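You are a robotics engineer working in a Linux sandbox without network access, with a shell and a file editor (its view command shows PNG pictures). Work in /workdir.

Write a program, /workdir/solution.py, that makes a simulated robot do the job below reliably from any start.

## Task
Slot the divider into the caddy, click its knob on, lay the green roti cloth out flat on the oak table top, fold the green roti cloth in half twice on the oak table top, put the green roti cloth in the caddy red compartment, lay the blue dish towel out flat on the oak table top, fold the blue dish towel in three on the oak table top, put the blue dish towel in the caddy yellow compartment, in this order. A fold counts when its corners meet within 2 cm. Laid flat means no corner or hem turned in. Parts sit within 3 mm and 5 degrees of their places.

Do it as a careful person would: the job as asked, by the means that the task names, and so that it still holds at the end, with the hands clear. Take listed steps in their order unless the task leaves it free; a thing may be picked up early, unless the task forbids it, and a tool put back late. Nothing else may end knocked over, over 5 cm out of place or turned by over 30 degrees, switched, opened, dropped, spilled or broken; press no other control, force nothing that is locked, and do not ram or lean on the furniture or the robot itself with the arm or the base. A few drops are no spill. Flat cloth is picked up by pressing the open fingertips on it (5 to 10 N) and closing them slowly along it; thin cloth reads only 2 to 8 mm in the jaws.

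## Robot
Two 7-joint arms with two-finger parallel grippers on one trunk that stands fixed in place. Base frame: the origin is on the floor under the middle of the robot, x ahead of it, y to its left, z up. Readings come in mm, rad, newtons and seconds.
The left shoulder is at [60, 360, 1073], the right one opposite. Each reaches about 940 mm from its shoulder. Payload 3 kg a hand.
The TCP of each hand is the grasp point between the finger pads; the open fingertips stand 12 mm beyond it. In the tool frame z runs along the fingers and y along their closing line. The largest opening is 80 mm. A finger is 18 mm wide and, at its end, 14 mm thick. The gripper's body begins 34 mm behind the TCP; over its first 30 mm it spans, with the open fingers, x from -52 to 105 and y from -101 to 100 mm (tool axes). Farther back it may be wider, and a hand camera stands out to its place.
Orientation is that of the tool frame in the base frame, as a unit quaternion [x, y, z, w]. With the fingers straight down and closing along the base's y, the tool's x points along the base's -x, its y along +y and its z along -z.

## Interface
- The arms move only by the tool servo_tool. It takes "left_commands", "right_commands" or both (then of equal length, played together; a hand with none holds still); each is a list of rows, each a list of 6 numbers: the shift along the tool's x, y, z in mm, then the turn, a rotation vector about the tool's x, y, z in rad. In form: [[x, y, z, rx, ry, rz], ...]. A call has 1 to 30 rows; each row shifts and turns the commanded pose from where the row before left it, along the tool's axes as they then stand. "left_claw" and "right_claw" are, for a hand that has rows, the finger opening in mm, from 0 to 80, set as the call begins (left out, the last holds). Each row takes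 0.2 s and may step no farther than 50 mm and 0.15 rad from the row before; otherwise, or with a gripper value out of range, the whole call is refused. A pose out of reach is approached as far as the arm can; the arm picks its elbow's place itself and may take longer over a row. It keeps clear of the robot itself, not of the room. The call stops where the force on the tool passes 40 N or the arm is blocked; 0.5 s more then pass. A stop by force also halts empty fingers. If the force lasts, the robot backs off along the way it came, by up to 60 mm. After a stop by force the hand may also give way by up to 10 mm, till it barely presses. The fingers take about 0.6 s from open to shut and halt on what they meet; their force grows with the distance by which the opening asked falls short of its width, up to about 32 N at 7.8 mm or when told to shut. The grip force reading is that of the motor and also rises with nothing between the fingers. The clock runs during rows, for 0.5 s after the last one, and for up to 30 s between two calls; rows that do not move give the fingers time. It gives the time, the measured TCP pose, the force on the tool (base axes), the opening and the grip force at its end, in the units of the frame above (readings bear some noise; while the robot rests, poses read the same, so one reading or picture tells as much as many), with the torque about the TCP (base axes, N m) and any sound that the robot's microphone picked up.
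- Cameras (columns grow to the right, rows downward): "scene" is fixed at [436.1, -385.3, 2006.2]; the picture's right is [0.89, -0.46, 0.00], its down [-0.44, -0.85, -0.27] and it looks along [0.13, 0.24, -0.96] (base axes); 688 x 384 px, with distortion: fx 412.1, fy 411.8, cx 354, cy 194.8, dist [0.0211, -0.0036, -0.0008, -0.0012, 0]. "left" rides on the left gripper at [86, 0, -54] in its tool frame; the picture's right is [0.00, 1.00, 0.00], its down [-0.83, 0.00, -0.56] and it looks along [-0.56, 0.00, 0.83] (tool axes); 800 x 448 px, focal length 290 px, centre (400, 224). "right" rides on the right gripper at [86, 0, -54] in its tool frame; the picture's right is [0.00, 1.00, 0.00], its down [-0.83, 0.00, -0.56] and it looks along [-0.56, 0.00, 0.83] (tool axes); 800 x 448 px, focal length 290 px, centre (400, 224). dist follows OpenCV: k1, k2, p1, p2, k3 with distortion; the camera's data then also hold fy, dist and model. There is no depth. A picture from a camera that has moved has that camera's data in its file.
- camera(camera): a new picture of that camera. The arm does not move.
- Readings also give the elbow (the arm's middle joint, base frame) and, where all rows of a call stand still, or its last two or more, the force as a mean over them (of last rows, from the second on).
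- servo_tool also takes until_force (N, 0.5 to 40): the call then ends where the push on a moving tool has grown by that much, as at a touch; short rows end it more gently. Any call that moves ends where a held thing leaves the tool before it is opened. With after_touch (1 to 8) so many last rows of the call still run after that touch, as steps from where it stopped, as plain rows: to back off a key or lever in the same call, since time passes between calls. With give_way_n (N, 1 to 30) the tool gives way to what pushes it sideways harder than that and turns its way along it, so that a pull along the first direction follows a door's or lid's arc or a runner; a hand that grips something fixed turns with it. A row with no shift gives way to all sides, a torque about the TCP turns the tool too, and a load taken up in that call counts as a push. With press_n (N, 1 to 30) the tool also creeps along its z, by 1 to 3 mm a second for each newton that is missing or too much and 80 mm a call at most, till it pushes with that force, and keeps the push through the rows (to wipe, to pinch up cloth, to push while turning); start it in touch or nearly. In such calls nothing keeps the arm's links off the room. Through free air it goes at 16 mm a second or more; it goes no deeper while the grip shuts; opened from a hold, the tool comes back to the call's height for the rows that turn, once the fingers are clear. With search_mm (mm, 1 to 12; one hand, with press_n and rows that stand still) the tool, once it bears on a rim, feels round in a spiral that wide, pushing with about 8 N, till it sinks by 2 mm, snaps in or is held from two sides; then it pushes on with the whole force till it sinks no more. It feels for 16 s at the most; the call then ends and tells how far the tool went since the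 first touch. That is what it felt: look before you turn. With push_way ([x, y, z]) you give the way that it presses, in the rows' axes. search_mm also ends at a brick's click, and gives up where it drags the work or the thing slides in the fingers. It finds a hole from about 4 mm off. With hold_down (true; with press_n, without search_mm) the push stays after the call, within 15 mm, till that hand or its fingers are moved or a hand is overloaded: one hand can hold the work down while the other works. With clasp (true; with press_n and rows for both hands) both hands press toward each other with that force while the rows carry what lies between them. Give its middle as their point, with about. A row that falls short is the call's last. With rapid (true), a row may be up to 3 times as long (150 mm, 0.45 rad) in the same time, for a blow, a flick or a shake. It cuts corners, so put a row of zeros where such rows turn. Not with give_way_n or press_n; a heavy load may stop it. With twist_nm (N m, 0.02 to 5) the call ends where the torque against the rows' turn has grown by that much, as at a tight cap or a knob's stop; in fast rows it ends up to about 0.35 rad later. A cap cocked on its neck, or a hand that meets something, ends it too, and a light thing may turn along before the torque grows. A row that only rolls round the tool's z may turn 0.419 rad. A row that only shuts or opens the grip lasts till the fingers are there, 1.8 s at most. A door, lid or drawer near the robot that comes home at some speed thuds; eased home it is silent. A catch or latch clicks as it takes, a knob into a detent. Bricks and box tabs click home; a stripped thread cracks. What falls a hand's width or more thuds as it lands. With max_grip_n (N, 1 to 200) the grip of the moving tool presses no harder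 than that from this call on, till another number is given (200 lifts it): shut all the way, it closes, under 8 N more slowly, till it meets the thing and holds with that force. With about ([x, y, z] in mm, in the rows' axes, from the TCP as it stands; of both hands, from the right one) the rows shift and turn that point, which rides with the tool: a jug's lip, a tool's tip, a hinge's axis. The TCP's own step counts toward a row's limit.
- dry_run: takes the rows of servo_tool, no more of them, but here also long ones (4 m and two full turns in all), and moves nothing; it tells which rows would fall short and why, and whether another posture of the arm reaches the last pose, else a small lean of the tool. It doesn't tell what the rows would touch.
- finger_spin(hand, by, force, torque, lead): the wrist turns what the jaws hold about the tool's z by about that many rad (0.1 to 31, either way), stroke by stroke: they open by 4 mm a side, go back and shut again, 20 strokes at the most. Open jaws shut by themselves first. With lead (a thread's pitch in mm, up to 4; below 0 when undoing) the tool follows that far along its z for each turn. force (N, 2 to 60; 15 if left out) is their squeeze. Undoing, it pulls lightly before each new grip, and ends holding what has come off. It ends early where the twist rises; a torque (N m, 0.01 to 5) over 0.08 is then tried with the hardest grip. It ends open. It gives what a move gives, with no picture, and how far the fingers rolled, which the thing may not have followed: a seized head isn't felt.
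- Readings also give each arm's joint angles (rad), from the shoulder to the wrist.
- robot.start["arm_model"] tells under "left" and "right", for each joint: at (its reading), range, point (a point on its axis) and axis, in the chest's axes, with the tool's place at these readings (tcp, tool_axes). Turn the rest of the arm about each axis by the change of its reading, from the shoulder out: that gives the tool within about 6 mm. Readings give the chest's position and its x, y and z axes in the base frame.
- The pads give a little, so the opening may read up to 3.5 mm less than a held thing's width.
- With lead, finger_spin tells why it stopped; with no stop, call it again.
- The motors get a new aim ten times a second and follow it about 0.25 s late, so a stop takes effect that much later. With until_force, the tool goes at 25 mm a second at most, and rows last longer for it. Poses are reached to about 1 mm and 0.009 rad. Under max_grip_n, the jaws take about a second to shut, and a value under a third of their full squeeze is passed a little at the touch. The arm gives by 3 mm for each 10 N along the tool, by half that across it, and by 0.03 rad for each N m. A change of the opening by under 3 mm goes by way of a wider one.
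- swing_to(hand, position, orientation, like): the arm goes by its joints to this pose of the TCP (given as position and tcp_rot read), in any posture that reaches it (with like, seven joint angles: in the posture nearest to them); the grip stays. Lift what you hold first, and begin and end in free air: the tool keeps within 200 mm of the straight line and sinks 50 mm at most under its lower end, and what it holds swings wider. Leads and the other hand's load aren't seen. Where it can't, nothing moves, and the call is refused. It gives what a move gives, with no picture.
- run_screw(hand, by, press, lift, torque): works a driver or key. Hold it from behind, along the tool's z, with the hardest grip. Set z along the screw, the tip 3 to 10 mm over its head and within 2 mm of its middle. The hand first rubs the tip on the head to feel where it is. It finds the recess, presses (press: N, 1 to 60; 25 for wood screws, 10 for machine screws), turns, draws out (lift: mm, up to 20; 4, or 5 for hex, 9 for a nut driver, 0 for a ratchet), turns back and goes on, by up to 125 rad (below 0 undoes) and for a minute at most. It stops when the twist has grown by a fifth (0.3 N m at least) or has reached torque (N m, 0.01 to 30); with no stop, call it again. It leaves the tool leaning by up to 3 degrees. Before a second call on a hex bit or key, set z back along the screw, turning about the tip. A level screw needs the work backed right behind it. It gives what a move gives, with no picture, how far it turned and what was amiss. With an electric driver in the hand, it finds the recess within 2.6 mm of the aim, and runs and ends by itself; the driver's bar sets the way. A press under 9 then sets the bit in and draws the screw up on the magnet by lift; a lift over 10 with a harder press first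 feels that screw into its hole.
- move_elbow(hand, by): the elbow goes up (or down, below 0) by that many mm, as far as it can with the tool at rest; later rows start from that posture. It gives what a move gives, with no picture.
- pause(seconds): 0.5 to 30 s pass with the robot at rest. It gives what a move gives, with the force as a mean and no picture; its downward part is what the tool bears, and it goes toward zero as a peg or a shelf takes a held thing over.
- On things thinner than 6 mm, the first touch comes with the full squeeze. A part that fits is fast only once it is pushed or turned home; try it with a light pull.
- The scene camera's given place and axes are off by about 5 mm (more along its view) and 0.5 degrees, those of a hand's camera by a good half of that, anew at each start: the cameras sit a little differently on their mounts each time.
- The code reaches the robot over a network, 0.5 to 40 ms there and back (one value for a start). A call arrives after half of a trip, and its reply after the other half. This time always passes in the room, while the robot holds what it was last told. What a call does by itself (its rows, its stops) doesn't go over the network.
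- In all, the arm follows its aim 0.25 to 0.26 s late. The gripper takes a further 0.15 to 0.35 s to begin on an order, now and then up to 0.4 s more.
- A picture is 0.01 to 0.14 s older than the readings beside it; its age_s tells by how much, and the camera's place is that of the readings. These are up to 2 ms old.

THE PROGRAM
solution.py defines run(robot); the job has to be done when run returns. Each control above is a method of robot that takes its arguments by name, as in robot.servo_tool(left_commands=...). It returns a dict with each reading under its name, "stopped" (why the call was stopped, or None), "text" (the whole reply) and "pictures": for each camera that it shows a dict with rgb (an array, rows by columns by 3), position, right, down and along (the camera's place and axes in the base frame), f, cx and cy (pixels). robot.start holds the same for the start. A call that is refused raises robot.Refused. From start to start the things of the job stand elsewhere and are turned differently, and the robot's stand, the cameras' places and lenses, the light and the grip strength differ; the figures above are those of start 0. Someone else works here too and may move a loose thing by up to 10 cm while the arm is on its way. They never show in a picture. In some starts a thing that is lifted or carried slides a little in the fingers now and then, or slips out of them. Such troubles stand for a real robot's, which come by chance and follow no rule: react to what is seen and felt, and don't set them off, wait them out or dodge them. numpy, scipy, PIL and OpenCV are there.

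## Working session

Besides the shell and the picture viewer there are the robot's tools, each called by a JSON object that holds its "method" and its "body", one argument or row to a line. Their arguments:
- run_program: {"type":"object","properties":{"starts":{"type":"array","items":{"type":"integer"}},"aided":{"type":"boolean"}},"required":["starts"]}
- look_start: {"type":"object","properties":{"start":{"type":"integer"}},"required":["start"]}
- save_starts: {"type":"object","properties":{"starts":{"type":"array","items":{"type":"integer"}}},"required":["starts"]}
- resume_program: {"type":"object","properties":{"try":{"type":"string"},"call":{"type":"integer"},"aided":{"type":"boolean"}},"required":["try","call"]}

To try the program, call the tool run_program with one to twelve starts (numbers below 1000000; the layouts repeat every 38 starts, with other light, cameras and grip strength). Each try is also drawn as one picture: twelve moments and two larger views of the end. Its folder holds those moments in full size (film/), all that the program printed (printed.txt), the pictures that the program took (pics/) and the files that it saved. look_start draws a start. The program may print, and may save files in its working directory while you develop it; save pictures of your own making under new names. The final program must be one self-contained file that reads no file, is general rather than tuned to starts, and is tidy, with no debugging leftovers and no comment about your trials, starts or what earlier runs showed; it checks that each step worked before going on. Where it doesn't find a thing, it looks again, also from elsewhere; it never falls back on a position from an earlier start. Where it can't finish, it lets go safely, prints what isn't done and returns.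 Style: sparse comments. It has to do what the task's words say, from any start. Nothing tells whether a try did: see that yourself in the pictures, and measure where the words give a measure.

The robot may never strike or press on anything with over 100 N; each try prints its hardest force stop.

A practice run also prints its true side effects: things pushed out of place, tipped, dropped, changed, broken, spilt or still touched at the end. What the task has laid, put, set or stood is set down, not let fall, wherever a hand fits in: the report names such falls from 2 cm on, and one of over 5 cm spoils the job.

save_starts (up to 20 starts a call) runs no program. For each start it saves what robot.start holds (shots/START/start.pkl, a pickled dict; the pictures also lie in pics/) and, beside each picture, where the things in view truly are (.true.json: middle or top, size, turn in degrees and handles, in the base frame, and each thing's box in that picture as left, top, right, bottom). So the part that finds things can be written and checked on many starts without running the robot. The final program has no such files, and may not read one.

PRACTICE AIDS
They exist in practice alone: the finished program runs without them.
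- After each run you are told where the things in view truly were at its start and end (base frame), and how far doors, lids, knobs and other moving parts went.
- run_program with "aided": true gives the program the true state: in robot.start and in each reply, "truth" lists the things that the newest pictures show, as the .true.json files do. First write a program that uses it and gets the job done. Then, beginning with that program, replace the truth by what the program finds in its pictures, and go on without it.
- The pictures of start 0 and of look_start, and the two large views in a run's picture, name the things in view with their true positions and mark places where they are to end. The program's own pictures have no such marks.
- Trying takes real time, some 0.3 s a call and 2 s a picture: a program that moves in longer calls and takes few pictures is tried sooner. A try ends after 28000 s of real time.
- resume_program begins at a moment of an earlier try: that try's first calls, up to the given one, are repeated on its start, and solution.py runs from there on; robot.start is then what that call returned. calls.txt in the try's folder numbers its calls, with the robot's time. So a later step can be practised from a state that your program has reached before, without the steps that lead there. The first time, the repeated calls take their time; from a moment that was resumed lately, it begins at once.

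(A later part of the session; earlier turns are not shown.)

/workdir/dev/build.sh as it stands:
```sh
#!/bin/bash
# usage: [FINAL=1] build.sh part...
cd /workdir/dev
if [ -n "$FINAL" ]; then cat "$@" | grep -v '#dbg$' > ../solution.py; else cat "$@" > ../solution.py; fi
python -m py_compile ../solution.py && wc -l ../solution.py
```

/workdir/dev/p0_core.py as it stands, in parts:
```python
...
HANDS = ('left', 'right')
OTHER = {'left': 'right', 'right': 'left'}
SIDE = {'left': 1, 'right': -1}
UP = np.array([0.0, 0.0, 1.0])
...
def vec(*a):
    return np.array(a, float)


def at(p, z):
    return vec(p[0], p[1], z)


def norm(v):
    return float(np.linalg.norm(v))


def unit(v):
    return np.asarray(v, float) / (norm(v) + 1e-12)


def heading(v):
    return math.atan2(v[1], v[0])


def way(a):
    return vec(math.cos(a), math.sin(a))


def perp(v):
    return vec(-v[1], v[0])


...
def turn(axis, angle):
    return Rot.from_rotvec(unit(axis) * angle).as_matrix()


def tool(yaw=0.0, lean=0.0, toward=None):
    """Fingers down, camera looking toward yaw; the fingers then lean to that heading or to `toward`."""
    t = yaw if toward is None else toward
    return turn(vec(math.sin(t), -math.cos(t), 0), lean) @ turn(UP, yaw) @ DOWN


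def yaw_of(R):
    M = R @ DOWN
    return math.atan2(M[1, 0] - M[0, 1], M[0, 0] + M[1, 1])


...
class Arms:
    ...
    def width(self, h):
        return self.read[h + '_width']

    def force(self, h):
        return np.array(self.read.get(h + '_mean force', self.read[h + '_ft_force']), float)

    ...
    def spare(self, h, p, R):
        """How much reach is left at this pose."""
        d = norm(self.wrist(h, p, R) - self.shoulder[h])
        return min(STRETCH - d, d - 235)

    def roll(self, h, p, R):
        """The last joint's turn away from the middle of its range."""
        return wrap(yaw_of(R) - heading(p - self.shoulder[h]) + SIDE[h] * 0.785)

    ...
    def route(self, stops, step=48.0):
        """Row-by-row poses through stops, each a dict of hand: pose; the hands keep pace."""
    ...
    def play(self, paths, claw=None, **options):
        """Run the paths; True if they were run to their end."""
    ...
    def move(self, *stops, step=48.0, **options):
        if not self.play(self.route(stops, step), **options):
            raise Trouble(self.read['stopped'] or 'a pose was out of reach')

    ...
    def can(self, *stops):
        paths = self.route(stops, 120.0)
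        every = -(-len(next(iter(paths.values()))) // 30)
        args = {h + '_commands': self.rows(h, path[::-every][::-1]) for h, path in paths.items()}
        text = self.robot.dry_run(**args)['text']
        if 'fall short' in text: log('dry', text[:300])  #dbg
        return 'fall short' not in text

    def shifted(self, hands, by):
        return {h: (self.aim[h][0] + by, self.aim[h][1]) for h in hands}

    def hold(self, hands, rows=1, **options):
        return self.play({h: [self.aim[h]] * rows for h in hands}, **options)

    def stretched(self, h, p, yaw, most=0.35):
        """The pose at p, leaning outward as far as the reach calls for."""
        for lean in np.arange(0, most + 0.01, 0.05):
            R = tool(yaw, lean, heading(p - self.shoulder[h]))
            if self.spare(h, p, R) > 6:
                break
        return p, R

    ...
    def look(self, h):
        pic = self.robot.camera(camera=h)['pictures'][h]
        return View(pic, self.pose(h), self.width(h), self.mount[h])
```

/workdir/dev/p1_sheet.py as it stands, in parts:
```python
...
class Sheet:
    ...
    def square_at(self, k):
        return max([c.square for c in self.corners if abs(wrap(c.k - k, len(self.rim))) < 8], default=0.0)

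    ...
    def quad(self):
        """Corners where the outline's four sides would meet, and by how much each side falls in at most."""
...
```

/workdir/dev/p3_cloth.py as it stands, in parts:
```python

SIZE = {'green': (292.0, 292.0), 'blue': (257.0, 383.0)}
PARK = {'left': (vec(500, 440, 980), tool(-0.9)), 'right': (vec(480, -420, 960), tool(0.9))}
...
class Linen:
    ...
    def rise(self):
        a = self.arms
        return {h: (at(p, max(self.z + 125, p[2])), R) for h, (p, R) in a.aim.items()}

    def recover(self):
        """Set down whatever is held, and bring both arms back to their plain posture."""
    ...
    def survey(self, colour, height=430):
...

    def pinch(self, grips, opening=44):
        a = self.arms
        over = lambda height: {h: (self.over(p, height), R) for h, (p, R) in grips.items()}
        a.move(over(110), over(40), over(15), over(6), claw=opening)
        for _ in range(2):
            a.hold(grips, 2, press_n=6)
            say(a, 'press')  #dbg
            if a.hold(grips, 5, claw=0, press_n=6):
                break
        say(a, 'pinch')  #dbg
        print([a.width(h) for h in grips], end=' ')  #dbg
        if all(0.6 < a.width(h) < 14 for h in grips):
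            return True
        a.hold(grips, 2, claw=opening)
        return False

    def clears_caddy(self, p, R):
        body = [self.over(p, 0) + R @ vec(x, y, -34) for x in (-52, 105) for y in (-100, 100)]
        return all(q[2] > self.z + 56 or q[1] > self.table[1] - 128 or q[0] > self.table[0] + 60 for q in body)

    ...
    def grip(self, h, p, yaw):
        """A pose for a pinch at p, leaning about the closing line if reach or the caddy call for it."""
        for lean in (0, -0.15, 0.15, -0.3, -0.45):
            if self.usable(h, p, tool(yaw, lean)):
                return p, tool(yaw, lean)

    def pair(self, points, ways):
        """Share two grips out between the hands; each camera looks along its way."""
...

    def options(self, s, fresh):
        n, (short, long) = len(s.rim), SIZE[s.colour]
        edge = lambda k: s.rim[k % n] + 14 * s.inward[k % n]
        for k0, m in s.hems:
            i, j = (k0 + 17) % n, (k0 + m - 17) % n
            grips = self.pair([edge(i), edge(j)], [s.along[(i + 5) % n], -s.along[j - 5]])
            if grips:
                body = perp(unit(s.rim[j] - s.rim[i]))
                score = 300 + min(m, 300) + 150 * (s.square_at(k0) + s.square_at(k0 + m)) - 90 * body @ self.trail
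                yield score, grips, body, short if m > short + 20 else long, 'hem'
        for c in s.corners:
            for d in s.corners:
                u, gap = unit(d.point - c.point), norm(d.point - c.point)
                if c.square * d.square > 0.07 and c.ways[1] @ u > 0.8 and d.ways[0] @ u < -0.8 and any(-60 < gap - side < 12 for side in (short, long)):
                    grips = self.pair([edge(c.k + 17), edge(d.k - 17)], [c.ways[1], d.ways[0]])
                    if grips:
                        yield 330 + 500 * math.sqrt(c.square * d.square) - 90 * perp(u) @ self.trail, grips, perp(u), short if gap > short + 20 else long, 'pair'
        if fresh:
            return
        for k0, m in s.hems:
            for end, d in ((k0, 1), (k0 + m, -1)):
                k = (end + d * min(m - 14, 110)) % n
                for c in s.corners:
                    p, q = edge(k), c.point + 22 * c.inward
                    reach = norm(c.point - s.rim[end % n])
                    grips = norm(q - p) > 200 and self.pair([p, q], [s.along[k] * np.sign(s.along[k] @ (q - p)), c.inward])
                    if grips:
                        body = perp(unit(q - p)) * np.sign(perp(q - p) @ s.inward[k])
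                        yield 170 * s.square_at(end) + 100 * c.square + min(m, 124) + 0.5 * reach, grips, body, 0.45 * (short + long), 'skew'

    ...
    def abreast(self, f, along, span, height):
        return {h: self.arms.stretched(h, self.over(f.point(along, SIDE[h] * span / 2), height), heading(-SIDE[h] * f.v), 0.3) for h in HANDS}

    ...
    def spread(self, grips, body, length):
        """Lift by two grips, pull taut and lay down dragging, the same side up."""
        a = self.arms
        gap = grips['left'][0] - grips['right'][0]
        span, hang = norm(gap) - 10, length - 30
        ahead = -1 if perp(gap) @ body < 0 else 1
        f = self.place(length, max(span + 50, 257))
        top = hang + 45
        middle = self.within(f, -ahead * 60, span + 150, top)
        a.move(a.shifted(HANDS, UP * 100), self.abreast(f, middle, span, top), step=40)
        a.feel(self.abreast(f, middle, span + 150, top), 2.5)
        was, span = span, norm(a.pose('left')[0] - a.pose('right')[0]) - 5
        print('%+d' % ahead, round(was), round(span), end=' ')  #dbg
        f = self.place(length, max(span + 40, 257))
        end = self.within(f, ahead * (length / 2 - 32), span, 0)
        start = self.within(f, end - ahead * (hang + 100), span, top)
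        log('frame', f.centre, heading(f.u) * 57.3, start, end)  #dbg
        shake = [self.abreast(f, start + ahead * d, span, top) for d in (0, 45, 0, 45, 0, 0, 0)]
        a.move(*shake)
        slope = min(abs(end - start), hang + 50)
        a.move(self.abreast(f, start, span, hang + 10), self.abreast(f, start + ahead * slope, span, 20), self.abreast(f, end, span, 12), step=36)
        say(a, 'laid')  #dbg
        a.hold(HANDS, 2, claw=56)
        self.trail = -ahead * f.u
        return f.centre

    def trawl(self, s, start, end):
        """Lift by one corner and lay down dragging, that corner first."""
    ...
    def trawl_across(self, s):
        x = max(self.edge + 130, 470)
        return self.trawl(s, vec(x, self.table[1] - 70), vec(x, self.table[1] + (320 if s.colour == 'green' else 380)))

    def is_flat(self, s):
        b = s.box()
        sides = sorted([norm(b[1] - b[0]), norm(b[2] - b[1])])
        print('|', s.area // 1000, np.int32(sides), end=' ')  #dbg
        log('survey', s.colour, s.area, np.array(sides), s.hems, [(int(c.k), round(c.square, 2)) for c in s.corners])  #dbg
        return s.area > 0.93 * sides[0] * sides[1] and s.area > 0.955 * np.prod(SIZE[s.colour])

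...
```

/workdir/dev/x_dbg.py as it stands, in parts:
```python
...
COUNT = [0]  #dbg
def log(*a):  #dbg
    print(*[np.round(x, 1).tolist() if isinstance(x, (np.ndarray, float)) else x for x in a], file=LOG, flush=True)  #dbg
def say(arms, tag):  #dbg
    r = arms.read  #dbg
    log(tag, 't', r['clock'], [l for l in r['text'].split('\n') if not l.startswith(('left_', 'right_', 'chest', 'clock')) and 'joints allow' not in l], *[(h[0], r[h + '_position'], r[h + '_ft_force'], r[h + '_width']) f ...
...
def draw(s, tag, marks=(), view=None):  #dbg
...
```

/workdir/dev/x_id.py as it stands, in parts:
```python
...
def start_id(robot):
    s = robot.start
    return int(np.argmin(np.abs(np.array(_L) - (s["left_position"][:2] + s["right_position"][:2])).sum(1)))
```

```bash
cd /workdir && cp dev/p3_cloth.py dev/old_p3_v1.py && python - <<'E'
p='dev/p3_cloth.py'; s=open(p).read()
s=s.replace("SIZE = {'green': (292.0, 292.0), 'blue': (257.0, 383.0)}","SIZE = {'green': (290.0, 290.0), 'blue': (253.0, 382.0)}")
a=s.index("    def pinch(self"); b=s.index("    def clears_caddy")
s=s[:a]+'''    def press(self, grips, opening, newtons=7):
        a = self.arms
        over = lambda height: {h: (self.over(p, height), R) for h, (p, R) in grips.items()}
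        a.move(over(110), over(40), over(15), over(5), claw=opening)
        for _ in range(3):
            a.hold(grips, 4, press_n=newtons)
            if all(a.force(h)[2] > 0.55 * newtons for h in grips):
                break
        say(a, 'press')  #dbg

    def pinch(self, grips, opening):
        a = self.arms
        self.press(grips, opening)
        for _ in range(2):
            if a.hold(grips, 5, claw=0, press_n=7):
                break
        say(a, 'pinch')  #dbg
        log('widths', opening, [a.width(h) for h in grips])  #dbg
        if all(0.6 < a.width(h) < 20 for h in grips):
            return True
        print('EMPTY', end=' ')  #dbg
        a.hold(grips, 3, claw=opening, press_n=3)
        return False

'''+s[b:]
a=s.index("    def options(self"); b=s.index("        if fresh:\n            return")
s=s[:a]+'''    def options(self, s, fresh):
        n, (short, long) = len(s.rim), SIZE[s.colour]
        edge = lambda k: s.rim[k % n] + 14 * s.inward[k % n]
        sides = lambda k, m: (long, short) if s.lengthwise[(k + np.arange(m)) % n].mean() > 0.5 else (short, long)
        for k0, m in s.hems:
            i, j = (k0 + 17) % n, (k0 + m - 17) % n
            grips = self.pair([edge(i), edge(j)], [s.along[(i + 5) % n], -s.along[j - 5]])
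            if grips:
                body, (full, hang) = perp(unit(s.rim[j] - s.rim[i])), sides(k0, m)
                share = min(m / full, 1.0)
                score = 230 + 370 * share + 150 * share * (s.square_at(k0) + s.square_at(k0 + m)) - 90 * body @ self.trail
                yield score, grips, body, hang, 'hem'
        for c in s.corners:
            for d in s.corners:
                u, gap = unit(d.point - c.point), norm(d.point - c.point)
                if c.square * d.square > 0.07 and c.ways[1] @ u > 0.8 and d.ways[0] @ u < -0.8:
                    full, hang = sides(c.k, (d.k - c.k) % n)
                    grips = -60 < gap - full < 15 and self.pair([edge(c.k + 17), edge(d.k - 17)], [c.ways[1], d.ways[0]])
                    if grips:
                        yield 330 + 500 * math.sqrt(c.square * d.square) - 90 * perp(u) @ self.trail, grips, perp(u), hang, 'pair'
'''+s[b:]
s=s.replace('''        a.move(self.abreast(f, start, span, hang + 10), self.abreast(f, start + ahead * slope, span, 20), self.abreast(f, end, span, 12), step=36)
        say(a, 'laid')  #dbg
        a.hold(HANDS, 2, claw=56)
''','''        mode = RNG.choice(4)
        high, tilt = ((12, 0), (35, 0), (25, 0.5), (14, 0))[mode]
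        print('R%d' % mode, end=' ')
        last = {h: (p, turn(at(f.v, 0), -ahead * tilt) @ R) for h, (p, R) in self.abreast(f, end - ahead * 30 * (mode == 3), span, high).items()}
        if tilt and not all(a.spare(h, *last[h]) > 3 for h in HANDS):
            last = self.abreast(f, end, span, high)
            print('untilted', end=' ')
        a.move(self.abreast(f, start, span, hang + 10), self.abreast(f, start + ahead * slope, span, 35), last, step=36)
        say(a, 'laid')  #dbg
        if mode == 3:
            a.move(self.abreast(f, end, span, high), step=7, claw=8)
        a.hold(HANDS, 2, claw=56)
''')
a=s.index("    def is_flat(self")
s=s[:a]+'''    def both(self, points, yaw):
        """Two upright hands at these points, their cameras turned away from each other along yaw."""
        a = self.arms
        for order in ((0, 1), (1, 0)):
            grips = {}
            for h, i in zip(HANDS, order):
                inward = way(yaw) * np.sign(way(yaw) @ (points[1 - i] - points[i]))
                grips[h] = self.grip(h, points[i], heading(inward))
            if all(grips.values()) and (grips['left'][0] - grips['right'][0])[1] > -40 and self.reaches(grips):
                return grips

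    def reaches(self, grips):
        return self.arms.can(*[{h: (self.over(p, height), R) for h, (p, R) in grips.items()} for height in (110, 0)])

    def slide(self, hem, by):
        """Draw the cloth along by two fingertips pressed on the corners of its leading hem."""
        a = self.arms
        v = unit(hem[1] - hem[0])
        grips = self.both([hem[0] + 24 * v + 26 * perp(v), hem[1] - 24 * v + 26 * perp(v)], heading(v))
        if not grips:
            return False
        self.press(grips, 0, 5)
        out = unit(grips['left'][0] - grips['right'][0])
        a.play(a.route([{h: (a.aim[h][0] + at(by + 3 * SIDE[h] * out, 0), a.aim[h][1]) for h in HANDS}], 14), press_n=5)
        say(a, 'slid')  #dbg
        return True

    def is_flat(self, s):
        q, dents = s.quad()
        sides = np.linalg.norm(q - np.roll(q, -1, 0), axis=1)
        print('|', s.area // 1000, end=' ')  #dbg
        if s.area > 0.8 * np.prod(SIZE[s.colour]): print(*np.int32(sides), 'd%d' % dents.max(), end=' ')  #dbg
        log('survey', s.colour, s.area, sides, dents, s.hems, [(int(c.k), round(c.square, 2)) for c in s.corners])  #dbg
        return dents.max() < 9 and (np.sort(sides) > np.repeat(SIZE[s.colour], 2) - 9).all()

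    def flatten(self, colour, tries, fresh):
        last, kind = 0, None
        for k in range(tries + 1):
            try:
                s = self.survey(colour)
                if self.is_flat(s) or k == tries:
                    draw(s, 'end')  #dbg
                    return s
                if s.area > 0.86 * np.prod(SIZE[colour]) and kind != 'slide' and self.trail.any():
                    q = s.quad()[0]
                    i = int(np.argmax((q + np.roll(q, -1, 0)) @ self.trail))
                    draw(s, 'slide')  #dbg
                    print('slide', end=' ')  #dbg
                    kind = 'slide'
                    if self.slide([q[i], q[(i + 1) % 4]], 45 * self.trail):
                        continue
                stale, last = kind if s.area < min(1.06 * last, 0.75 * np.prod(SIZE[colour])) else None, s.area
                options = sorted(self.options(s, fresh and k == 0), key=lambda o: -o[0] + 200 * (o[4] == stale))
                options = [o for o in options if o[0] > 650 or k or not fresh]
                best = next((o for o in options[:5] if self.reaches(o[1])), None)
                if best is None:
                    self.trawl_across(s)
                    continue
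                _, grips, body, length, kind = best
                print(kind, end=' ')  #dbg
                draw(s, kind, [p for p, R in grips.values()])  #dbg
                if self.pinch(grips, 40):
                    self.last[colour] = self.spread(grips, body, length)
            except Trouble as e:
                print('TROUBLE', e, end=' ')  #dbg
                self.recover()
        return s
'''
open(p,'w').write(s)
E
cat > dev/x9.py <<'E'

RNG = np.random.default_rng(1)


def dump(a, h, tag):
    COUNT[0] += 1
    v = a.look(h)
    cv2.imwrite('c%03d_%s.png' % (COUNT[0], tag), v.rgb[:, :, ::-1])
    d = dict(v.__dict__); d.pop('rgb')
    pickle.dump(d, open('c%03d_%s.pkl' % (COUNT[0], tag), 'wb'))


def measure(L, colour, tag):
    s = L.survey(colour, height=300)
    q, dents = s.quad()
    print(tag, *np.int32(np.linalg.norm(q - np.roll(q, -1, 0), axis=1)), 'd%d' % dents.max(), end=' ')
    draw(s, tag)
    return q


def carry(L, stops, step=26):
    """stops: (shift of the grips' middle, turn, height)"""
    a = L.arms
    hands = L.hands
    mid = np.mean([a.aim[h][0][:2] for h in hands], 0)
    base = {h: (a.aim[h][0][:2] - mid, yaw_of(a.aim[h][1])) for h in hands}
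    def pose(c, ang, z):
        return {h: a.stretched(h, L.over(mid + c + turn(UP, ang)[:2, :2] @ d, z), yaw + ang) for h, (d, yaw) in base.items()}
    now, path = (vec(0, 0), 0.0, a.aim[hands[0]][0][2] - 742), []
    for goal in stops:
        n = int(abs(goal[1] - now[1]) / 0.13) + 1
        path += [pose(*[x + (y - x) * t for x, y in zip(now, goal)]) for t in np.arange(1, n + 1) / n]
        now = goal
    a.move(*path, step=step)
    return mid


def close(L, grips, opening, slow, newtons=7, tag='P'):
    a = L.arms
    L.hands = list(grips)
    for attempt in range(2):
        L.press(grips, opening, newtons)
        if slow:
            a.hold(grips, 9, claw=0, press_n=newtons, max_grip_n=7)
            a.hold(grips, 2, claw=0, max_grip_n=200)
        else:
            a.hold(grips, 5, claw=0, press_n=newtons)
        say(a, 'close')
        w = [a.width(h) for h in grips]
        print('%d%s' % (opening, 'sf'[not slow]), w, end=' ')
        for h in grips:
            dump(a, h, tag + h[0])
        if min(w) > 0.6:
            return True
        a.hold(grips, 4, claw=opening, press_n=4)
        a.move(a.shifted(grips, UP * 30))
        opening = min(80, opening + 14)
    return False


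def crease_grips(L, q, i, share, inset):
    """crease from side i to side i+2, at this share of the way from corner i"""
    p0 = q[i] + (q[(i + 1) % 4] - q[i]) * share
    p1 = q[(i + 3) % 4] + (q[(i + 2) % 4] - q[(i + 3) % 4]) * share
    v = unit(p1 - p0)
    inset = min(inset, (norm(p1 - p0) - 116) / 2)
    return L.both([p0 + inset * v, p1 - inset * v], heading(v)), (p0 + p1) / 2, v


def halve(L, grips, mid, length, opening, end, ahead, spin=0.0):
    a = L.arms
    hang = length / 2 - opening / 2
    start = end - ahead * (hang + 35)
    carry(L, [(vec(0, 0), 0, hang + 30), (start - mid, spin, hang + 30), (start - mid, spin, hang + 8)])
    dump(a, L.hands[0], 'hang')
    m = np.mean([a.aim[h][0][:2] for h in L.hands], 0)
    carry(L, [(ahead * hang, 0, 22), (end - m, 0, 12)], 22)
    a.hold(L.hands, 3, claw=70)


def omega(L, colour, grips, opening, slow, by, spin=0.0):
    a = L.arms
    if not close(L, grips, opening, slow, 8, 'O'):
        return
    carry(L, [(vec(0, 0), 0, 130), (by, spin, 130)])
    for h in grips:
        dump(a, h, 'Oair')
    if len(grips) == 1:
        o = OTHER[L.hands[0]]
        p = a.aim[L.hands[0]][0]
        R = tool(-SIDE[o] * 1.57, 1.2)
        pose = {o: (p + vec(0, SIDE[o] * 230, 110), R)}
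        if a.can(pose):
            a.move(pose, claw=80)
            dump(a, o, 'Oside')
    carry(L, [(vec(0, 0), 0, 40), (vec(0, 0), 0, 12), (vec(0, 0), 0, 7)], 18)
    a.hold(grips, 4, press_n=4)
    a.hold(grips, 5, press_n=4, claw=opening)
    say(a, 'opened')
    dump(a, L.hands[0], 'Oopen')
    L.last[colour] = L.last[colour] + by


def green_test(L, s, sid):
    a = L.arms
    q = s.quad()[0]
    opening, slow = {0: (50, 0), 2: (50, 1), 3: (40, 1), 4: (60, 0), 5: (40, 0), 8: (60, 1), 30: (50, 0)}[sid]
    goal = vec(580, L.border + 60)
    grips = None
    if sid % 2:
        grips, mid, v = crease_grips(L, q, 1, 0.5, 18)
        spin = 0
    if not grips:
        grips, mid, v = crease_grips(L, q, 0, 0.5, 18)
        spin = 0.05 - heading(v)
    print('spin', round(spin, 1), end=' ')
    if not grips or not close(L, grips, opening, slow):
        return
    halve(L, grips, mid, 290, opening, goal, vec(0, -1), spin)
    L.last['green'] = goal + vec(0, 50)
    q = measure(L, 'green', 'half')
    grips, mid, v = crease_grips(L, q, 0, 0.5, 17)
    if sid in (4, 5) or not grips:
        print('onehand', end=' ')
        a.move(L.rise(), {'right': PARK['right']})
        grips = {'left': (mid, tool(heading(-v)))}
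    if not close(L, grips, opening, slow):
        return
    halve(L, grips, mid, 290, opening, mid - perp(v) * 50, -perp(v))
    L.last['green'] = mid
    q = measure(L, 'green', 'quarter')
    for k in range(2):
        c = q.mean(0)
        d = (q[1] - q[0]) if (k + sid) % 2 else (q[2] - q[1])
        a.move(L.rise(), {'left': (vec(500, 520, 980), tool(-0.9))})
        omega(L, 'green', {'right': (c, tool(heading(d)))}, (80, 60)[sid in (3, 4, 8)], slow, vec(0, -30 + 60 * k))
        q = measure(L, 'green', 'omega%d' % ((k + sid) % 2))


def blue_test(L, s, sid):
    a = L.arms
    q = s.quad()[0]
    opening, slow = {15: (50, 0), 20: (50, 1), 21: (40, 1), 22: (60, 0), 36: (40, 0)}[sid]
    if norm(q[1] - q[0]) > norm(q[2] - q[1]):
        grips, mid, v = crease_grips(L, q, 0, 2 / 3, 18)
        hem = (q[0] + q[3]) / 2
    else:
        grips, mid, v = crease_grips(L, q, 1, 2 / 3, 18)
        hem = (q[0] + q[1]) / 2
    if not grips:
        print('no grips')
        return
    if not close(L, grips, opening, slow):
        return
    ahead, r = unit(hem - mid), norm(hem - mid) / 2 - opening / 2
    arc = [(ahead * r * (1 - math.cos(t)), 0, (r + 12) * math.sin(t) ** 0.9) for t in np.linspace(0, math.pi, 11)[1:-1]]
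    carry(L, arc[:5])
    dump(a, 'left', 'hang')
    carry(L, [(c - arc[4][0], 0, z) for c, _, z in arc[5:]] + [(ahead * (2 * r - 3) - arc[4][0], 0, 14)], 22)
    dump(a, 'left', 'laid')
    a.hold(HANDS, 3, claw=70)
    dump(a, 'left', 'open')
    L.last['blue'] = hem - ahead * 80
    q = measure(L, 'blue', 'thirds')
    for mode in {15: 'ab', 20: 'ba', 21: 'ac', 22: 'bc', 36: 'ca'}[sid]:
        i = 0 if norm(q[1] - q[0]) < norm(q[2] - q[1]) else 1
        by = np.clip(vec(590, L.border + 130) - q.mean(0), -90, 90)
        if mode == 'a':
            grips, mid, v = crease_grips(L, q, i, 0.5, 30)
            if grips:
                omega(L, 'blue', grips, 80, slow, by)
        elif mode == 'c':
            a.move(L.rise(), {'left': (vec(500, 520, 980), tool(-0.9))})
            omega(L, 'blue', {'right': (q.mean(0), tool(heading(q[i + 2] - q[i + 1] if i == 0 else q[1] - q[0])))}, 80, slow, by)
        else:
            grips, mid, v = crease_grips(L, q, i, 0.15, 22)
            body = unit(q.mean(0) - mid)
            if grips and close(L, grips, 56, slow, 8, 'E'):
                carry(L, [(body * 45, 0, 70), (body * 70, 0, 150), (by + body * 100, 0, 150)])
                dump(a, 'left', 'hang')
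                carry(L, [(vec(0, 0), 0, 100), (-body * 88, 0, 22), (-body * 100, 0, 16)], 22)
                a.hold(HANDS, 3, claw=66)
                L.last['blue'] = q.mean(0) + by
        q = measure(L, 'blue', 'move_' + mode)


def feasibility(a):
    for tx, ty in ((580, -100), (780, -100), (580, 50), (780, 50), (680, -25)):
        for half in (100, 75):
            for dy in (0, 40):
                c = vec(tx - 150, ty - 230 + dy)
                pose = lambda c, z, ang: {h: a.stretched(h, at(c - SIDE[h] * half * way(ang), z), ang + (math.pi if h == 'right' else 0)) for h in HANDS}
                log('FEAS', tx, ty, half, dy, a.can(pose(vec(560, 80), 900, -1.2), pose((c + vec(560, 80)) / 2, 900, -0.5), pose(c, 900, 0), pose(c, 752, 0)))


def run(robot):
    global RNG
    t0 = time.time()
    a = Arms(robot)
    T = {t['name']: t for t in robot.start['truth']}
    tc = np.array(T['oak table top']['top'][:2])
    L = Linen(a, tc, 730.0)
    L.last = {'green': tc + vec(-190, 370), 'blue': tc + vec(80, 280)}
    sid = start_id(robot)
    RNG = np.random.default_rng(sid)
    colour = 'blue' if sid in (15, 20, 21, 22, 36) else 'green'
    if sid == 4:
        feasibility(a)
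    try:
        if colour == 'green':
            L.trawl_across(L.survey('green'))
            L.trawl(L.survey('blue'), vec(430, tc[1] + 460), vec(830, tc[1] + 460))
        else:
            s = L.survey('green')
            L.pinch({'left': (s.middle, tool(0))}, 70)
            a.move(a.shifted(['left'], UP * 250), {'left': (vec(800, tc[1] + 490, 1000), tool(0))}, {'left': (vec(830, tc[1] + 500, 800), tool(0))})
            a.hold(['left'], 2, claw=80)
    except Trouble as e:
        print('TROUBLE', e)
        L.recover()
    s = L.flatten(colour, 9, colour == 'blue')
    print()
    if s.area > 0.9 * np.prod(SIZE[colour]):
        try:
            (green_test if colour == 'green' else blue_test)(L, s, sid)
        except Trouble as e:
            print('TROUBLE', e)
    print('real', round(time.time() - t0))
E
bash dev/build.sh p0_core.py x_id.py x_dbg.py p1_sheet.py p3_cloth.py x9.py && python dev/mock.py 011_start0 011_start30 011_start15 011_start22 011_start4 2>&1 | cut -c1-900
```

```text
913 ../solution.py
== 011_start0
one one | 37 hem +1 173 318 R3 | 67 280 267 263 235 d28 hem -1 181 326 R2 | 74 280 292 288 232 d17 slide | 81 279 291 275 292 d3 hem +1 240 385 R2 | 39 hem +1 257 402 R1 | 22 one | 31 one | 37 hem +1 173 318 R1 | 67 280 267 263 235 d28 hem -1 181 326 R0 | 74 280 292 288 232 d17 
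real 7
clock 269.10000000000014
== 011_start30
one one | 32 skew +1 251 396 R0 | 31 pair -1 211 356 R0 | 30 skew +1 190 335 R3 | 79 266 278 290 294 d12 slide | 80 276 287 276 294 d11 hem -1 257 402 R1 | 83 285 284 287 296 d7 
spin -1.4 50f [1.3, 1.3] half 131 294 132 296 d7 50f [1.3, 1.3] quarter 163 151 156 150 d15 80f [1.3] omega0 177 182 160 163 d38 80f [1.3] omega1 167 367 167 367 d99 real 8
clock 268.1000000000002
== 011_start15
| 73 one | 60 hem -1 313 458 R3 | 97 252 385 253 378 d7 
50f [1.3, 1.3] thirds 249 380 252 390 d4 80f [1.3, 1.3] move_a 256 386 253 389 d12 56f [1.3, 1.3] move_b 165 386 161 387 d5 real 4
clock 130.69999999999996
== 011_start22
| 97 247 393 256 380 d8 
60f [1.3, 1.3] thirds 171 231 171 231 d99 move_b 283 276 213 371 d22 80f [1.3] move_c 237 392 261 373 d7 real 4
clock 71.79999999999998
== 011_start4
one one | 35 skew +1 242 387 R2 | 65 hem -1 244 389 R3 | 83 288 283 286 297 d22 slide | 32 one | 35 skew +1 242 387 R3 | 65 hem -1 244 389 R2 | 83 288 283 286 297 d22 slide | 32 one | 35 skew +1 242 387 R3 | 65 
real 8
clock 261.2000000000001
```

{"method": "run_program", "body": {
  "starts": [0,2,3,4,5,8,30,15,20,21,22,36],
  "aided": true
}}

```text
start 0: the program ran to its end; ended at 241 s after 112 calls; force stops 0; side effects: none; picture: runs/012_start0/film.png
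truly, at the start (base frame, mm): caddy divider middle [790.0, -328.0, 767.0], turned -12.0 degrees; divider knob middle [767.0, -152.0, 742.0], turned -93.0 degrees; green roti cloth middle [480.0, 359.0, 746.0]; oak table top top [680.0, -50.0, 730.0], turned -90.0 degrees; caddy red compartment top [530.0, -467.0, 736.0], turned -90.0 degrees; blue dish towel middle [772.0, 228.0, 751.0]; caddy yellow compartment top [530.0, -280.0, 736.0], turned -90.0 degrees; linen caddy middle [530.0, -378.0, 755.0], turned -90.0 degrees
truly, at the end (base frame, mm): caddy divider middle [790.0, -328.0, 767.0], turned -12.0 degrees; divider knob middle [767.0, -152.0, 742.0], turned -93.0 degrees; green roti cloth middle [566.0, 45.0, 744.0]; oak table top top [680.0, -50.0, 730.0], turned -90.0 degrees; caddy red compartment top [530.0, -467.0, 736.0], turned -90.0 degrees; blue dish towel middle [683.0, 405.0, 741.0]; caddy yellow compartment top [530.0, -280.0, 736.0], turned -90.0 degrees; linen caddy middle [530.0, -378.0, 755.0], turned -90.0 degrees; divider holder middle [790.0, -328.0, 741.0], turned -102.0 degrees
one one | 31 skew -1 289 328 R3 | 56 hem +1 191 201 R2 | 81 280 281 288 285 d6 slide | 83 286 287 289 290 d2 
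spin -1.4 50f [2.3, 2.3] half 261 146 256 144 d2 50f [10.6, 4.2] quarter 144 141 164 172 d9 80f [4.8] omega0 128 143 124 169 d24 80f [5.5] omega1 141 125 181 143 d18 real 933

start 2: the program ran to its end; ended at 264 s after 113 calls; force stops 0; side effects: none; picture: runs/012_start2/film.png
truly, at the start (base frame, mm): caddy divider middle [736.0, -348.0, 767.0], turned -2.0 degrees; divider knob middle [766.0, -163.0, 742.0], turned -95.0 degrees; green roti cloth middle [488.0, 326.0, 748.0]; oak table top top [680.0, -50.0, 730.0], turned -90.0 degrees; caddy red compartment top [530.0, -467.0, 736.0], turned -90.0 degrees; blue dish towel middle [746.0, 284.0, 749.0]; caddy yellow compartment top [530.0, -280.0, 736.0], turned -90.0 degrees; linen caddy middle [530.0, -378.0, 755.0], turned -90.0 degrees; divider holder middle [736.0, -348.0, 741.0], turned -92.0 degrees
truly, at the end (base frame, mm): caddy divider middle [736.0, -348.0, 767.0], turned -2.0 degrees; divider knob middle [766.0, -163.0, 742.0], turned -95.0 degrees; green roti cloth middle [595.0, 117.0, 732.0]; oak table top top [680.0, -50.0, 730.0], turned -90.0 degrees; caddy red compartment top [530.0, -467.0, 736.0], turned -90.0 degrees; blue dish towel middle [622.0, 418.0, 740.0]; caddy yellow compartment top [530.0, -280.0, 736.0], turned -90.0 degrees; linen caddy middle [530.0, -378.0, 755.0], turned -90.0 degrees; divider holder middle [736.0, -348.0, 741.0], turned -92.0 degrees
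one one | 30 hem +1 189 211 R3 | 42 hem -1 217 233 R1 | 68 244 252 276 266 d7 hem -1 203 219 R0 | 75 259 283 266 288 d8 slide | 75 258 289 261 290 d7 hem +1 241 249 R1 | 73 242 295 258 289 d9 slide | 77 260 290 263 295 d4 hem -1 250 261 R1 | 77 261 291 264 292 d4 slide | 78 259 296 266 291 d2 hem +1 252 261 R3 | 74 237 293 263 294 d6 
real 987

start 3: the program ran to its end; ended at 233 s after 107 calls; force stops 0; side effects: none; picture: runs/012_start3/film.png
truly, at the start (base frame, mm): caddy divider middle [824.0, -290.0, 767.0], turned 1.0 degrees; divider knob middle [891.0, -233.0, 742.0], turned -30.0 degrees; green roti cloth middle [514.0, 340.0, 749.0]; oak table top top [730.0, -50.0, 730.0], turned -90.0 degrees; caddy red compartment top [580.0, -467.0, 736.0], turned -90.0 degrees; blue dish towel middle [775.0, 154.0, 747.0]; caddy yellow compartment top [580.0, -280.0, 736.0], turned -90.0 degrees; linen caddy middle [580.0, -378.0, 755.0], turned -90.0 degrees; divider holder middle [824.0, -290.0, 741.0], turned -89.0 degrees
truly, at the end (base frame, mm): caddy divider middle [824.0, -290.0, 767.0], turned 1.0 degrees; divider knob middle [891.0, -233.0, 742.0], turned -30.0 degrees; green roti cloth middle [559.0, 66.0, 744.0]; oak table top top [730.0, -50.0, 730.0], turned -90.0 degrees; caddy red compartment top [580.0, -467.0, 736.0], turned -90.0 degrees; blue dish towel middle [698.0, 395.0, 742.0]; caddy yellow compartment top [580.0, -280.0, 736.0], turned -90.0 degrees; linen caddy middle [580.0, -378.0, 755.0], turned -90.0 degrees; divider holder middle [824.0, -290.0, 741.0], turned -89.0 degrees
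one one | 29 skew -1 192 234 R3 | 64 hem +1 191 208 R0 | 85 295 290 292 288 d7 
spin 0 40s [2.0, 2.2] half 252 148 279 151 d5 40s [3.3, 1.5] quarter 172 134 166 222 d30 60s [7.3] omega1 192 138 128 205 d36 60s [3.6] omega0 132 170 155 142 d30 real 957

start 4: the program ran to its end; ended at 321 s after 167 calls; force stops 0; side effects: none; picture: runs/012_start4/film.png
truly, at the start (base frame, mm): caddy divider middle [688.0, -251.0, 767.0], turned 4.0 degrees; divider knob middle [891.0, -215.0, 742.0], turned 141.0 degrees; green roti cloth middle [405.0, 388.0, 747.0]; oak table top top [630.0, 0.0, 730.0], turned -90.0 degrees; blue dish towel middle [793.0, 269.0, 747.0]; caddy yellow compartment top [480.0, -230.0, 736.0], turned -90.0 degrees; divider holder middle [688.0, -251.0, 741.0], turned -86.0 degrees; linen caddy middle [480.0, -328.0, 755.0], turned -90.0 degrees
truly, at the end (base frame, mm): caddy divider middle [688.0, -251.0, 767.0], turned 4.0 degrees; divider knob middle [891.0, -215.0, 742.0], turned 141.0 degrees; green roti cloth middle [596.0, 104.0, 738.0]; oak table top top [630.0, 0.0, 730.0], turned -90.0 degrees; caddy red compartment top [480.0, -417.0, 736.0], turned -90.0 degrees; blue dish towel middle [619.0, 456.0, 739.0]; caddy yellow compartment top [480.0, -230.0, 736.0], turned -90.0 degrees; linen caddy middle [480.0, -328.0, 755.0], turned -90.0 degrees; divider holder middle [688.0, -251.0, 741.0], turned -86.0 degrees
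one one | 34 skew +1 225 222 R2 | 35 skew +1 228 255 R3 | 35 pair -1 193 235 R3 | 53 hem +1 172 190 R2 | 79 294 251 289 297 d19 slide | 81 294 259 289 303 d18 hem -1 232 248 R3 | 84 285 291 284 296 d7 
spin -1.4 60f [2.6, 3.4] half 260 143 262 152 d4 onehand 60f [10.7] quarter 166 128 145 162 d14 60f [8.2] omega0 149 135 152 127 d11 60f [3.6] omega1 172 148 163 123 d18 real 1241

start 5: the program ran to its end; ended at 252 s after 111 calls; force stops 1, the hardest at 40 N; side effects: none; picture: runs/012_start5/film.png
truly, at the start (base frame, mm): caddy divider middle [713.0, -208.0, 767.0], turned 4.0 degrees; divider knob middle [868.0, -225.0, 742.0], turned 97.0 degrees; green roti cloth middle [453.0, 317.0, 751.0]; oak table top top [630.0, 0.0, 730.0], turned -90.0 degrees; caddy red compartment top [480.0, -417.0, 736.0], turned -90.0 degrees; blue dish towel middle [770.0, 308.0, 749.0]; caddy yellow compartment top [480.0, -230.0, 736.0], turned -90.0 degrees; linen caddy middle [480.0, -328.0, 755.0], turned -90.0 degrees; divider holder middle [713.0, -208.0, 741.0], turned -86.0 degrees
truly, at the end (base frame, mm): caddy divider middle [713.0, -208.0, 767.0], turned 4.0 degrees; divider knob middle [868.0, -225.0, 742.0], turned 97.0 degrees; green roti cloth middle [653.0, 117.0, 732.0]; oak table top top [630.0, 0.0, 730.0], turned -90.0 degrees; caddy red compartment top [480.0, -417.0, 736.0], turned -90.0 degrees; blue dish towel middle [632.0, 467.0, 740.0]; caddy yellow compartment top [480.0, -230.0, 736.0], turned -90.0 degrees; linen caddy middle [480.0, -328.0, 755.0], turned -90.0 degrees; divider holder middle [713.0, -209.0, 741.0], turned -85.0 degrees
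one one | 33 hem -1 142 162 R2 | 66 hem +1 153 162 R3 | 64 hem -1 246 265 R0 | 80 284 289 273 295 d35 slide | 82 294 291 277 293 d33 hem +1 144 160 R3 | 67 hem -1 247 264 R1 | 82 264 294 299 292 d9 slide | 82 255 299 305 291 d10 hem TROUBLE a pose was out of reach | 74 281 245 297 263 d24 slide | 74 284 246 297 260 d21 
real 872

start 8: the program ran to its end; ended at 382 s after 180 calls; force stops 0; side effects: none; picture: runs/012_start8/film.png
truly, at the start (base frame, mm): caddy divider middle [769.0, -218.0, 767.0], turned 3.0 degrees; divider knob middle [871.0, -135.0, 742.0], turned -139.0 degrees; green roti cloth middle [511.0, 290.0, 747.0]; oak table top top [680.0, -50.0, 730.0], turned -90.0 degrees; caddy red compartment top [530.0, -467.0, 736.0], turned -90.0 degrees; blue dish towel middle [784.0, 245.0, 745.0]; caddy yellow compartment top [530.0, -280.0, 736.0], turned -90.0 degrees; linen caddy middle [530.0, -378.0, 755.0], turned -90.0 degrees; divider holder middle [769.0, -218.0, 741.0], turned -87.0 degrees
truly, at the end (base frame, mm): caddy divider middle [769.0, -218.0, 767.0], turned 3.0 degrees; divider knob middle [871.0, -135.0, 742.0], turned -139.0 degrees; green roti cloth middle [559.0, 49.0, 739.0]; oak table top top [680.0, -50.0, 730.0], turned -90.0 degrees; caddy red compartment top [530.0, -467.0, 736.0], turned -90.0 degrees; blue dish towel middle [619.0, 404.0, 741.0]; caddy yellow compartment top [530.0, -280.0, 736.0], turned -90.0 degrees; linen caddy middle [530.0, -378.0, 755.0], turned -90.0 degrees; divider holder middle [769.0, -218.0, 741.0], turned -87.0 degrees
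one one | 34 skew +1 193 222 R2 | 63 skew -1 261 281 R1 | 63 hem +1 232 249 R0 | 83 290 293 283 291 d24 slide | 85 290 292 292 295 d22 hem -1 207 214 R3 | 79 280 294 264 289 d20 slide | 80 278 295 269 290 d17 hem +1 251 262 R0 | 77 261 296 260 293 d19 slide | 81 277 293 273 296 d26 hem -1 224 233 R1 | 77 270 295 255 289 d9 
spin -1.5 60s [2.3, 2.6] half 259 136 277 149 d11 60s [10.5, 3.5] quarter 164 149 175 151 d8 60s [4.6] omega0 166 152 111 159 d23 60s [6.6] omega1 156 147 111 150 d20 real 1367

start 30: the program ran to its end; ended at 326 s after 145 calls; force stops 0; side effects: none; picture: runs/012_start30/film.png
truly, at the start (base frame, mm): caddy divider middle [749.0, -257.0, 767.0], turned 1.0 degrees; divider knob middle [879.0, -144.0, 742.0], turned -118.0 degrees; green roti cloth middle [508.0, 381.0, 747.0]; oak table top top [680.0, 0.0, 730.0], turned -90.0 degrees; caddy red compartment top [530.0, -417.0, 736.0], turned -90.0 degrees; blue dish towel middle [771.0, 338.0, 751.0]; caddy yellow compartment top [530.0, -230.0, 736.0], turned -90.0 degrees; linen caddy middle [530.0, -328.0, 755.0], turned -90.0 degrees; divider holder middle [749.0, -257.0, 741.0], turned -89.0 degrees
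truly, at the end (base frame, mm): caddy divider middle [749.0, -257.0, 767.0], turned 1.0 degrees; divider knob middle [879.0, -144.0, 742.0], turned -118.0 degrees; green roti cloth middle [590.0, 120.0, 741.0]; oak table top top [680.0, 0.0, 730.0], turned -90.0 degrees; caddy red compartment top [530.0, -417.0, 736.0], turned -90.0 degrees; blue dish towel middle [646.0, 445.0, 738.0]; caddy yellow compartment top [530.0, -230.0, 736.0], turned -90.0 degrees; linen caddy middle [530.0, -328.0, 755.0], turned -90.0 degrees; divider holder middle [749.0, -257.0, 741.0], turned -89.0 degrees
one one | 37 hem +1 172 185 R0 | 67 278 225 274 261 d5 hem TROUBLE a pose was out of reach | 58 skew +1 236 279 R0 | 51 hem -1 209 219 R3 | 76 283 287 284 254 d6 slide | 79 290 293 285 255 d7 hem +1 241 257 R1 | 84 285 289 290 291 d5 
spin -1.4 50f [2.4, 2.7] half 261 146 255 147 d3 50f [11.6, 4.1] quarter 133 153 169 154 d10 80f [6.7] omega0 144 144 136 151 d5 80f [7.6] omega1 159 149 145 130 d12 real 1266

start 15: the program ran to its end; ended at 116 s after 54 calls; force stops 0; side effects: none; picture: runs/012_start15/film.png
truly, at the start (base frame, mm): caddy divider middle [711.0, -221.0, 767.0], turned 0.0 degrees; divider knob middle [839.0, -25.0, 742.0], turned -12.0 degrees; green roti cloth middle [473.0, 384.0, 748.0]; oak table top top [630.0, 0.0, 730.0], turned -90.0 degrees; blue dish towel middle [705.0, 340.0, 746.0]; caddy yellow compartment top [480.0, -230.0, 736.0], turned -90.0 degrees; divider holder middle [711.0, -221.0, 741.0], turned -90.0 degrees; linen caddy middle [480.0, -328.0, 755.0], turned -90.0 degrees
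truly, at the end (base frame, mm): caddy divider middle [711.0, -221.0, 767.0], turned 0.0 degrees; divider knob middle [839.0, -25.0, 742.0], turned -12.0 degrees; green roti cloth middle [844.0, 501.0, 752.0]; oak table top top [630.0, 0.0, 730.0], turned -90.0 degrees; caddy red compartment top [480.0, -417.0, 736.0], turned -90.0 degrees; blue dish towel middle [631.0, 190.0, 731.0]; caddy yellow compartment top [480.0, -230.0, 736.0], turned -90.0 degrees; linen caddy middle [480.0, -328.0, 755.0], turned -90.0 degrees; divider holder middle [711.0, -221.0, 741.0], turned -90.0 degrees
| 27 one | 38 hem +1 197 213 R3 | 85 256 288 269 370 d21 slide | 85 260 291 264 373 d16 hem -1 330 345 R2 | 97 259 393 255 368 d7 slide | 100 257 396 260 373 d6 
no grips
real 452

start 20: the program ran to its end; ended at 180 s after 92 calls; force stops 0; side effects: none; picture: runs/012_start20/film.png
truly, at the start (base frame, mm): caddy divider middle [853.0, -250.0, 767.0], turned 21.0 degrees; divider knob middle [755.0, -48.0, 742.0], turned -9.0 degrees; green roti cloth middle [513.0, 357.0, 747.0]; oak table top top [680.0, -50.0, 730.0], turned -90.0 degrees; caddy red compartment top [530.0, -467.0, 736.0], turned -90.0 degrees; blue dish towel middle [762.0, 247.0, 747.0]; caddy yellow compartment top [530.0, -280.0, 736.0], turned -90.0 degrees; linen caddy middle [530.0, -378.0, 755.0], turned -90.0 degrees
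truly, at the end (base frame, mm): caddy divider middle [853.0, -250.0, 767.0], turned 21.0 degrees; divider knob middle [755.0, -48.0, 742.0], turned -9.0 degrees; green roti cloth middle [829.0, 451.0, 753.0]; oak table top top [680.0, -50.0, 730.0], turned -90.0 degrees; caddy red compartment top [530.0, -467.0, 736.0], turned -90.0 degrees; blue dish towel middle [589.0, 150.0, 732.0]; caddy yellow compartment top [530.0, -280.0, 736.0], turned -90.0 degrees; linen caddy middle [530.0, -378.0, 755.0], turned -90.0 degrees
| 24 one | 39 skew -1 280 328 R3 | 59 hem +1 215 230 R1 | 89 354 254 349 249 d18 slide | 88 348 252 349 253 d17 hem +1 206 214 R1 | 94 347 252 392 260 d15 slide | 94 340 252 396 264 d15 hem -1 294 309 R1 | 97 252 381 253 382 d5 
no grips
real 628

start 21: the program ran to its end; ended at 263 s after 121 calls; force stops 0; side effects: none; picture: runs/012_start21/film.png
truly, at the start (base frame, mm): caddy divider middle [754.0, -296.0, 767.0], turned -4.0 degrees; divider knob middle [855.0, -189.0, 742.0], turned -3.0 degrees; green roti cloth middle [461.0, 388.0, 747.0]; oak table top top [680.0, -50.0, 730.0], turned -90.0 degrees; caddy red compartment top [530.0, -467.0, 736.0], turned -90.0 degrees; blue dish towel middle [787.0, 184.0, 749.0]; caddy yellow compartment top [530.0, -280.0, 736.0], turned -90.0 degrees; linen caddy middle [530.0, -378.0, 755.0], turned -90.0 degrees; divider holder middle [754.0, -296.0, 741.0], turned -94.0 degrees
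truly, at the end (base frame, mm): caddy divider middle [754.0, -296.0, 767.0], turned -4.0 degrees; divider knob middle [855.0, -189.0, 742.0], turned -3.0 degrees; green roti cloth middle [844.0, 457.0, 756.0]; oak table top top [680.0, -50.0, 730.0], turned -90.0 degrees; caddy red compartment top [530.0, -467.0, 736.0], turned -90.0 degrees; blue dish towel middle [549.0, -14.0, 736.0]; caddy yellow compartment top [530.0, -280.0, 736.0], turned -90.0 degrees; divider holder middle [754.0, -296.0, 741.0], turned -94.0 degrees; linen caddy middle [530.0, -378.0, 755.0], turned -90.0 degrees
| 24 one | 56 hem -1 130 139 R1 | 53 pair TROUBLE a pose was out of reach | 45 hem TROUBLE a pose was out of reach | 43 hem -1 220 242 R3 | 84 344 257 308 262 d15 slide | 85 344 259 309 261 d15 skew -1 324 357 R1 | 51 hem +1 221 241 R2 | 85 254 373 261 301 d21 slide | 87 258 381 261 306 d22 
40s [2.5, 2.3] TROUBLE a pose was out of reach
real 953

start 22: the program ran to its end; ended at 162 s after 75 calls; force stops 0; side effects: none; picture: runs/012_start22/film.png
truly, at the start (base frame, mm): caddy divider middle [754.0, -245.0, 767.0], turned -3.0 degrees; divider knob middle [896.0, -83.0, 742.0], turned -88.0 degrees; green roti cloth middle [478.0, 306.0, 746.0]; oak table top top [680.0, -50.0, 730.0], turned -90.0 degrees; caddy red compartment top [530.0, -467.0, 736.0], turned -90.0 degrees; blue dish towel middle [807.0, 216.0, 749.0]; caddy yellow compartment top [530.0, -280.0, 736.0], turned -90.0 degrees; linen caddy middle [530.0, -378.0, 755.0], turned -90.0 degrees; divider holder middle [754.0, -245.0, 741.0], turned -93.0 degrees; turmeric cup middle [625.0, 625.0, 753.0], turned -90.0 degrees; saffron cup middle [710.0, 625.0, 753.0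], turned -90.0 degrees
truly, at the end (base frame, mm): caddy divider middle [754.0, -249.0, 767.0], turned -3.0 degrees; divider knob middle [896.0, -83.0, 742.0], turned -88.0 degrees; green roti cloth middle [834.0, 451.0, 756.0]; oak table top top [680.0, -50.0, 730.0], turned -90.0 degrees; caddy red compartment top [530.0, -467.0, 736.0], turned -90.0 degrees; blue dish towel middle [598.0, 149.0, 732.0]; caddy yellow compartment top [530.0, -280.0, 736.0], turned -90.0 degrees; linen caddy middle [530.0, -378.0, 755.0], turned -90.0 degrees; divider holder middle [754.0, -246.0, 741.0], turned -93.0 degrees
| 24 one EMPTY | 27 one | 43 skew +1 379 439 R3 | 43 hem -1 170 182 R1 | 77 399 167 365 252 d32 hem EMPTY | 81 402 170 377 270 d29 hem -1 340 363 R2 | 100 254 388 262 386 d5 
no grips
real 616

start 36: the program ran to its end; ended at 105 s after 42 calls; force stops 0; side effects: none; picture: runs/012_start36/film.png
truly, at the start (base frame, mm): caddy divider middle [831.0, -333.0, 767.0], turned 26.0 degrees; divider knob middle [829.0, -52.0, 742.0], turned -8.0 degrees; green roti cloth middle [492.0, 300.0, 746.0]; oak table top top [730.0, -50.0, 730.0], turned -90.0 degrees; caddy red compartment top [580.0, -467.0, 736.0], turned -90.0 degrees; blue dish towel middle [824.0, 238.0, 750.0]; caddy yellow compartment top [580.0, -280.0, 736.0], turned -90.0 degrees
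truly, at the end (base frame, mm): caddy divider middle [831.0, -333.0, 767.0], turned 26.0 degrees; divider knob middle [829.0, -52.0, 742.0], turned -8.0 degrees; green roti cloth middle [835.0, 466.0, 751.0]; oak table top top [730.0, -50.0, 730.0], turned -90.0 degrees; caddy red compartment top [580.0, -467.0, 736.0], turned -90.0 degrees; blue dish towel middle [599.0, 136.0, 731.0]; caddy yellow compartment top [580.0, -280.0, 736.0], turned -90.0 degrees; linen caddy middle [580.0, -378.0, 755.0], turned -90.0 degrees; divider holder middle [831.0, -333.0, 741.0], turned -64.0 degrees
| 22 one | 40 skew +1 312 359 R1 | 48 pair -1 318 349 R0 | 97 248 387 255 379 d4 
no grips
real 488
```

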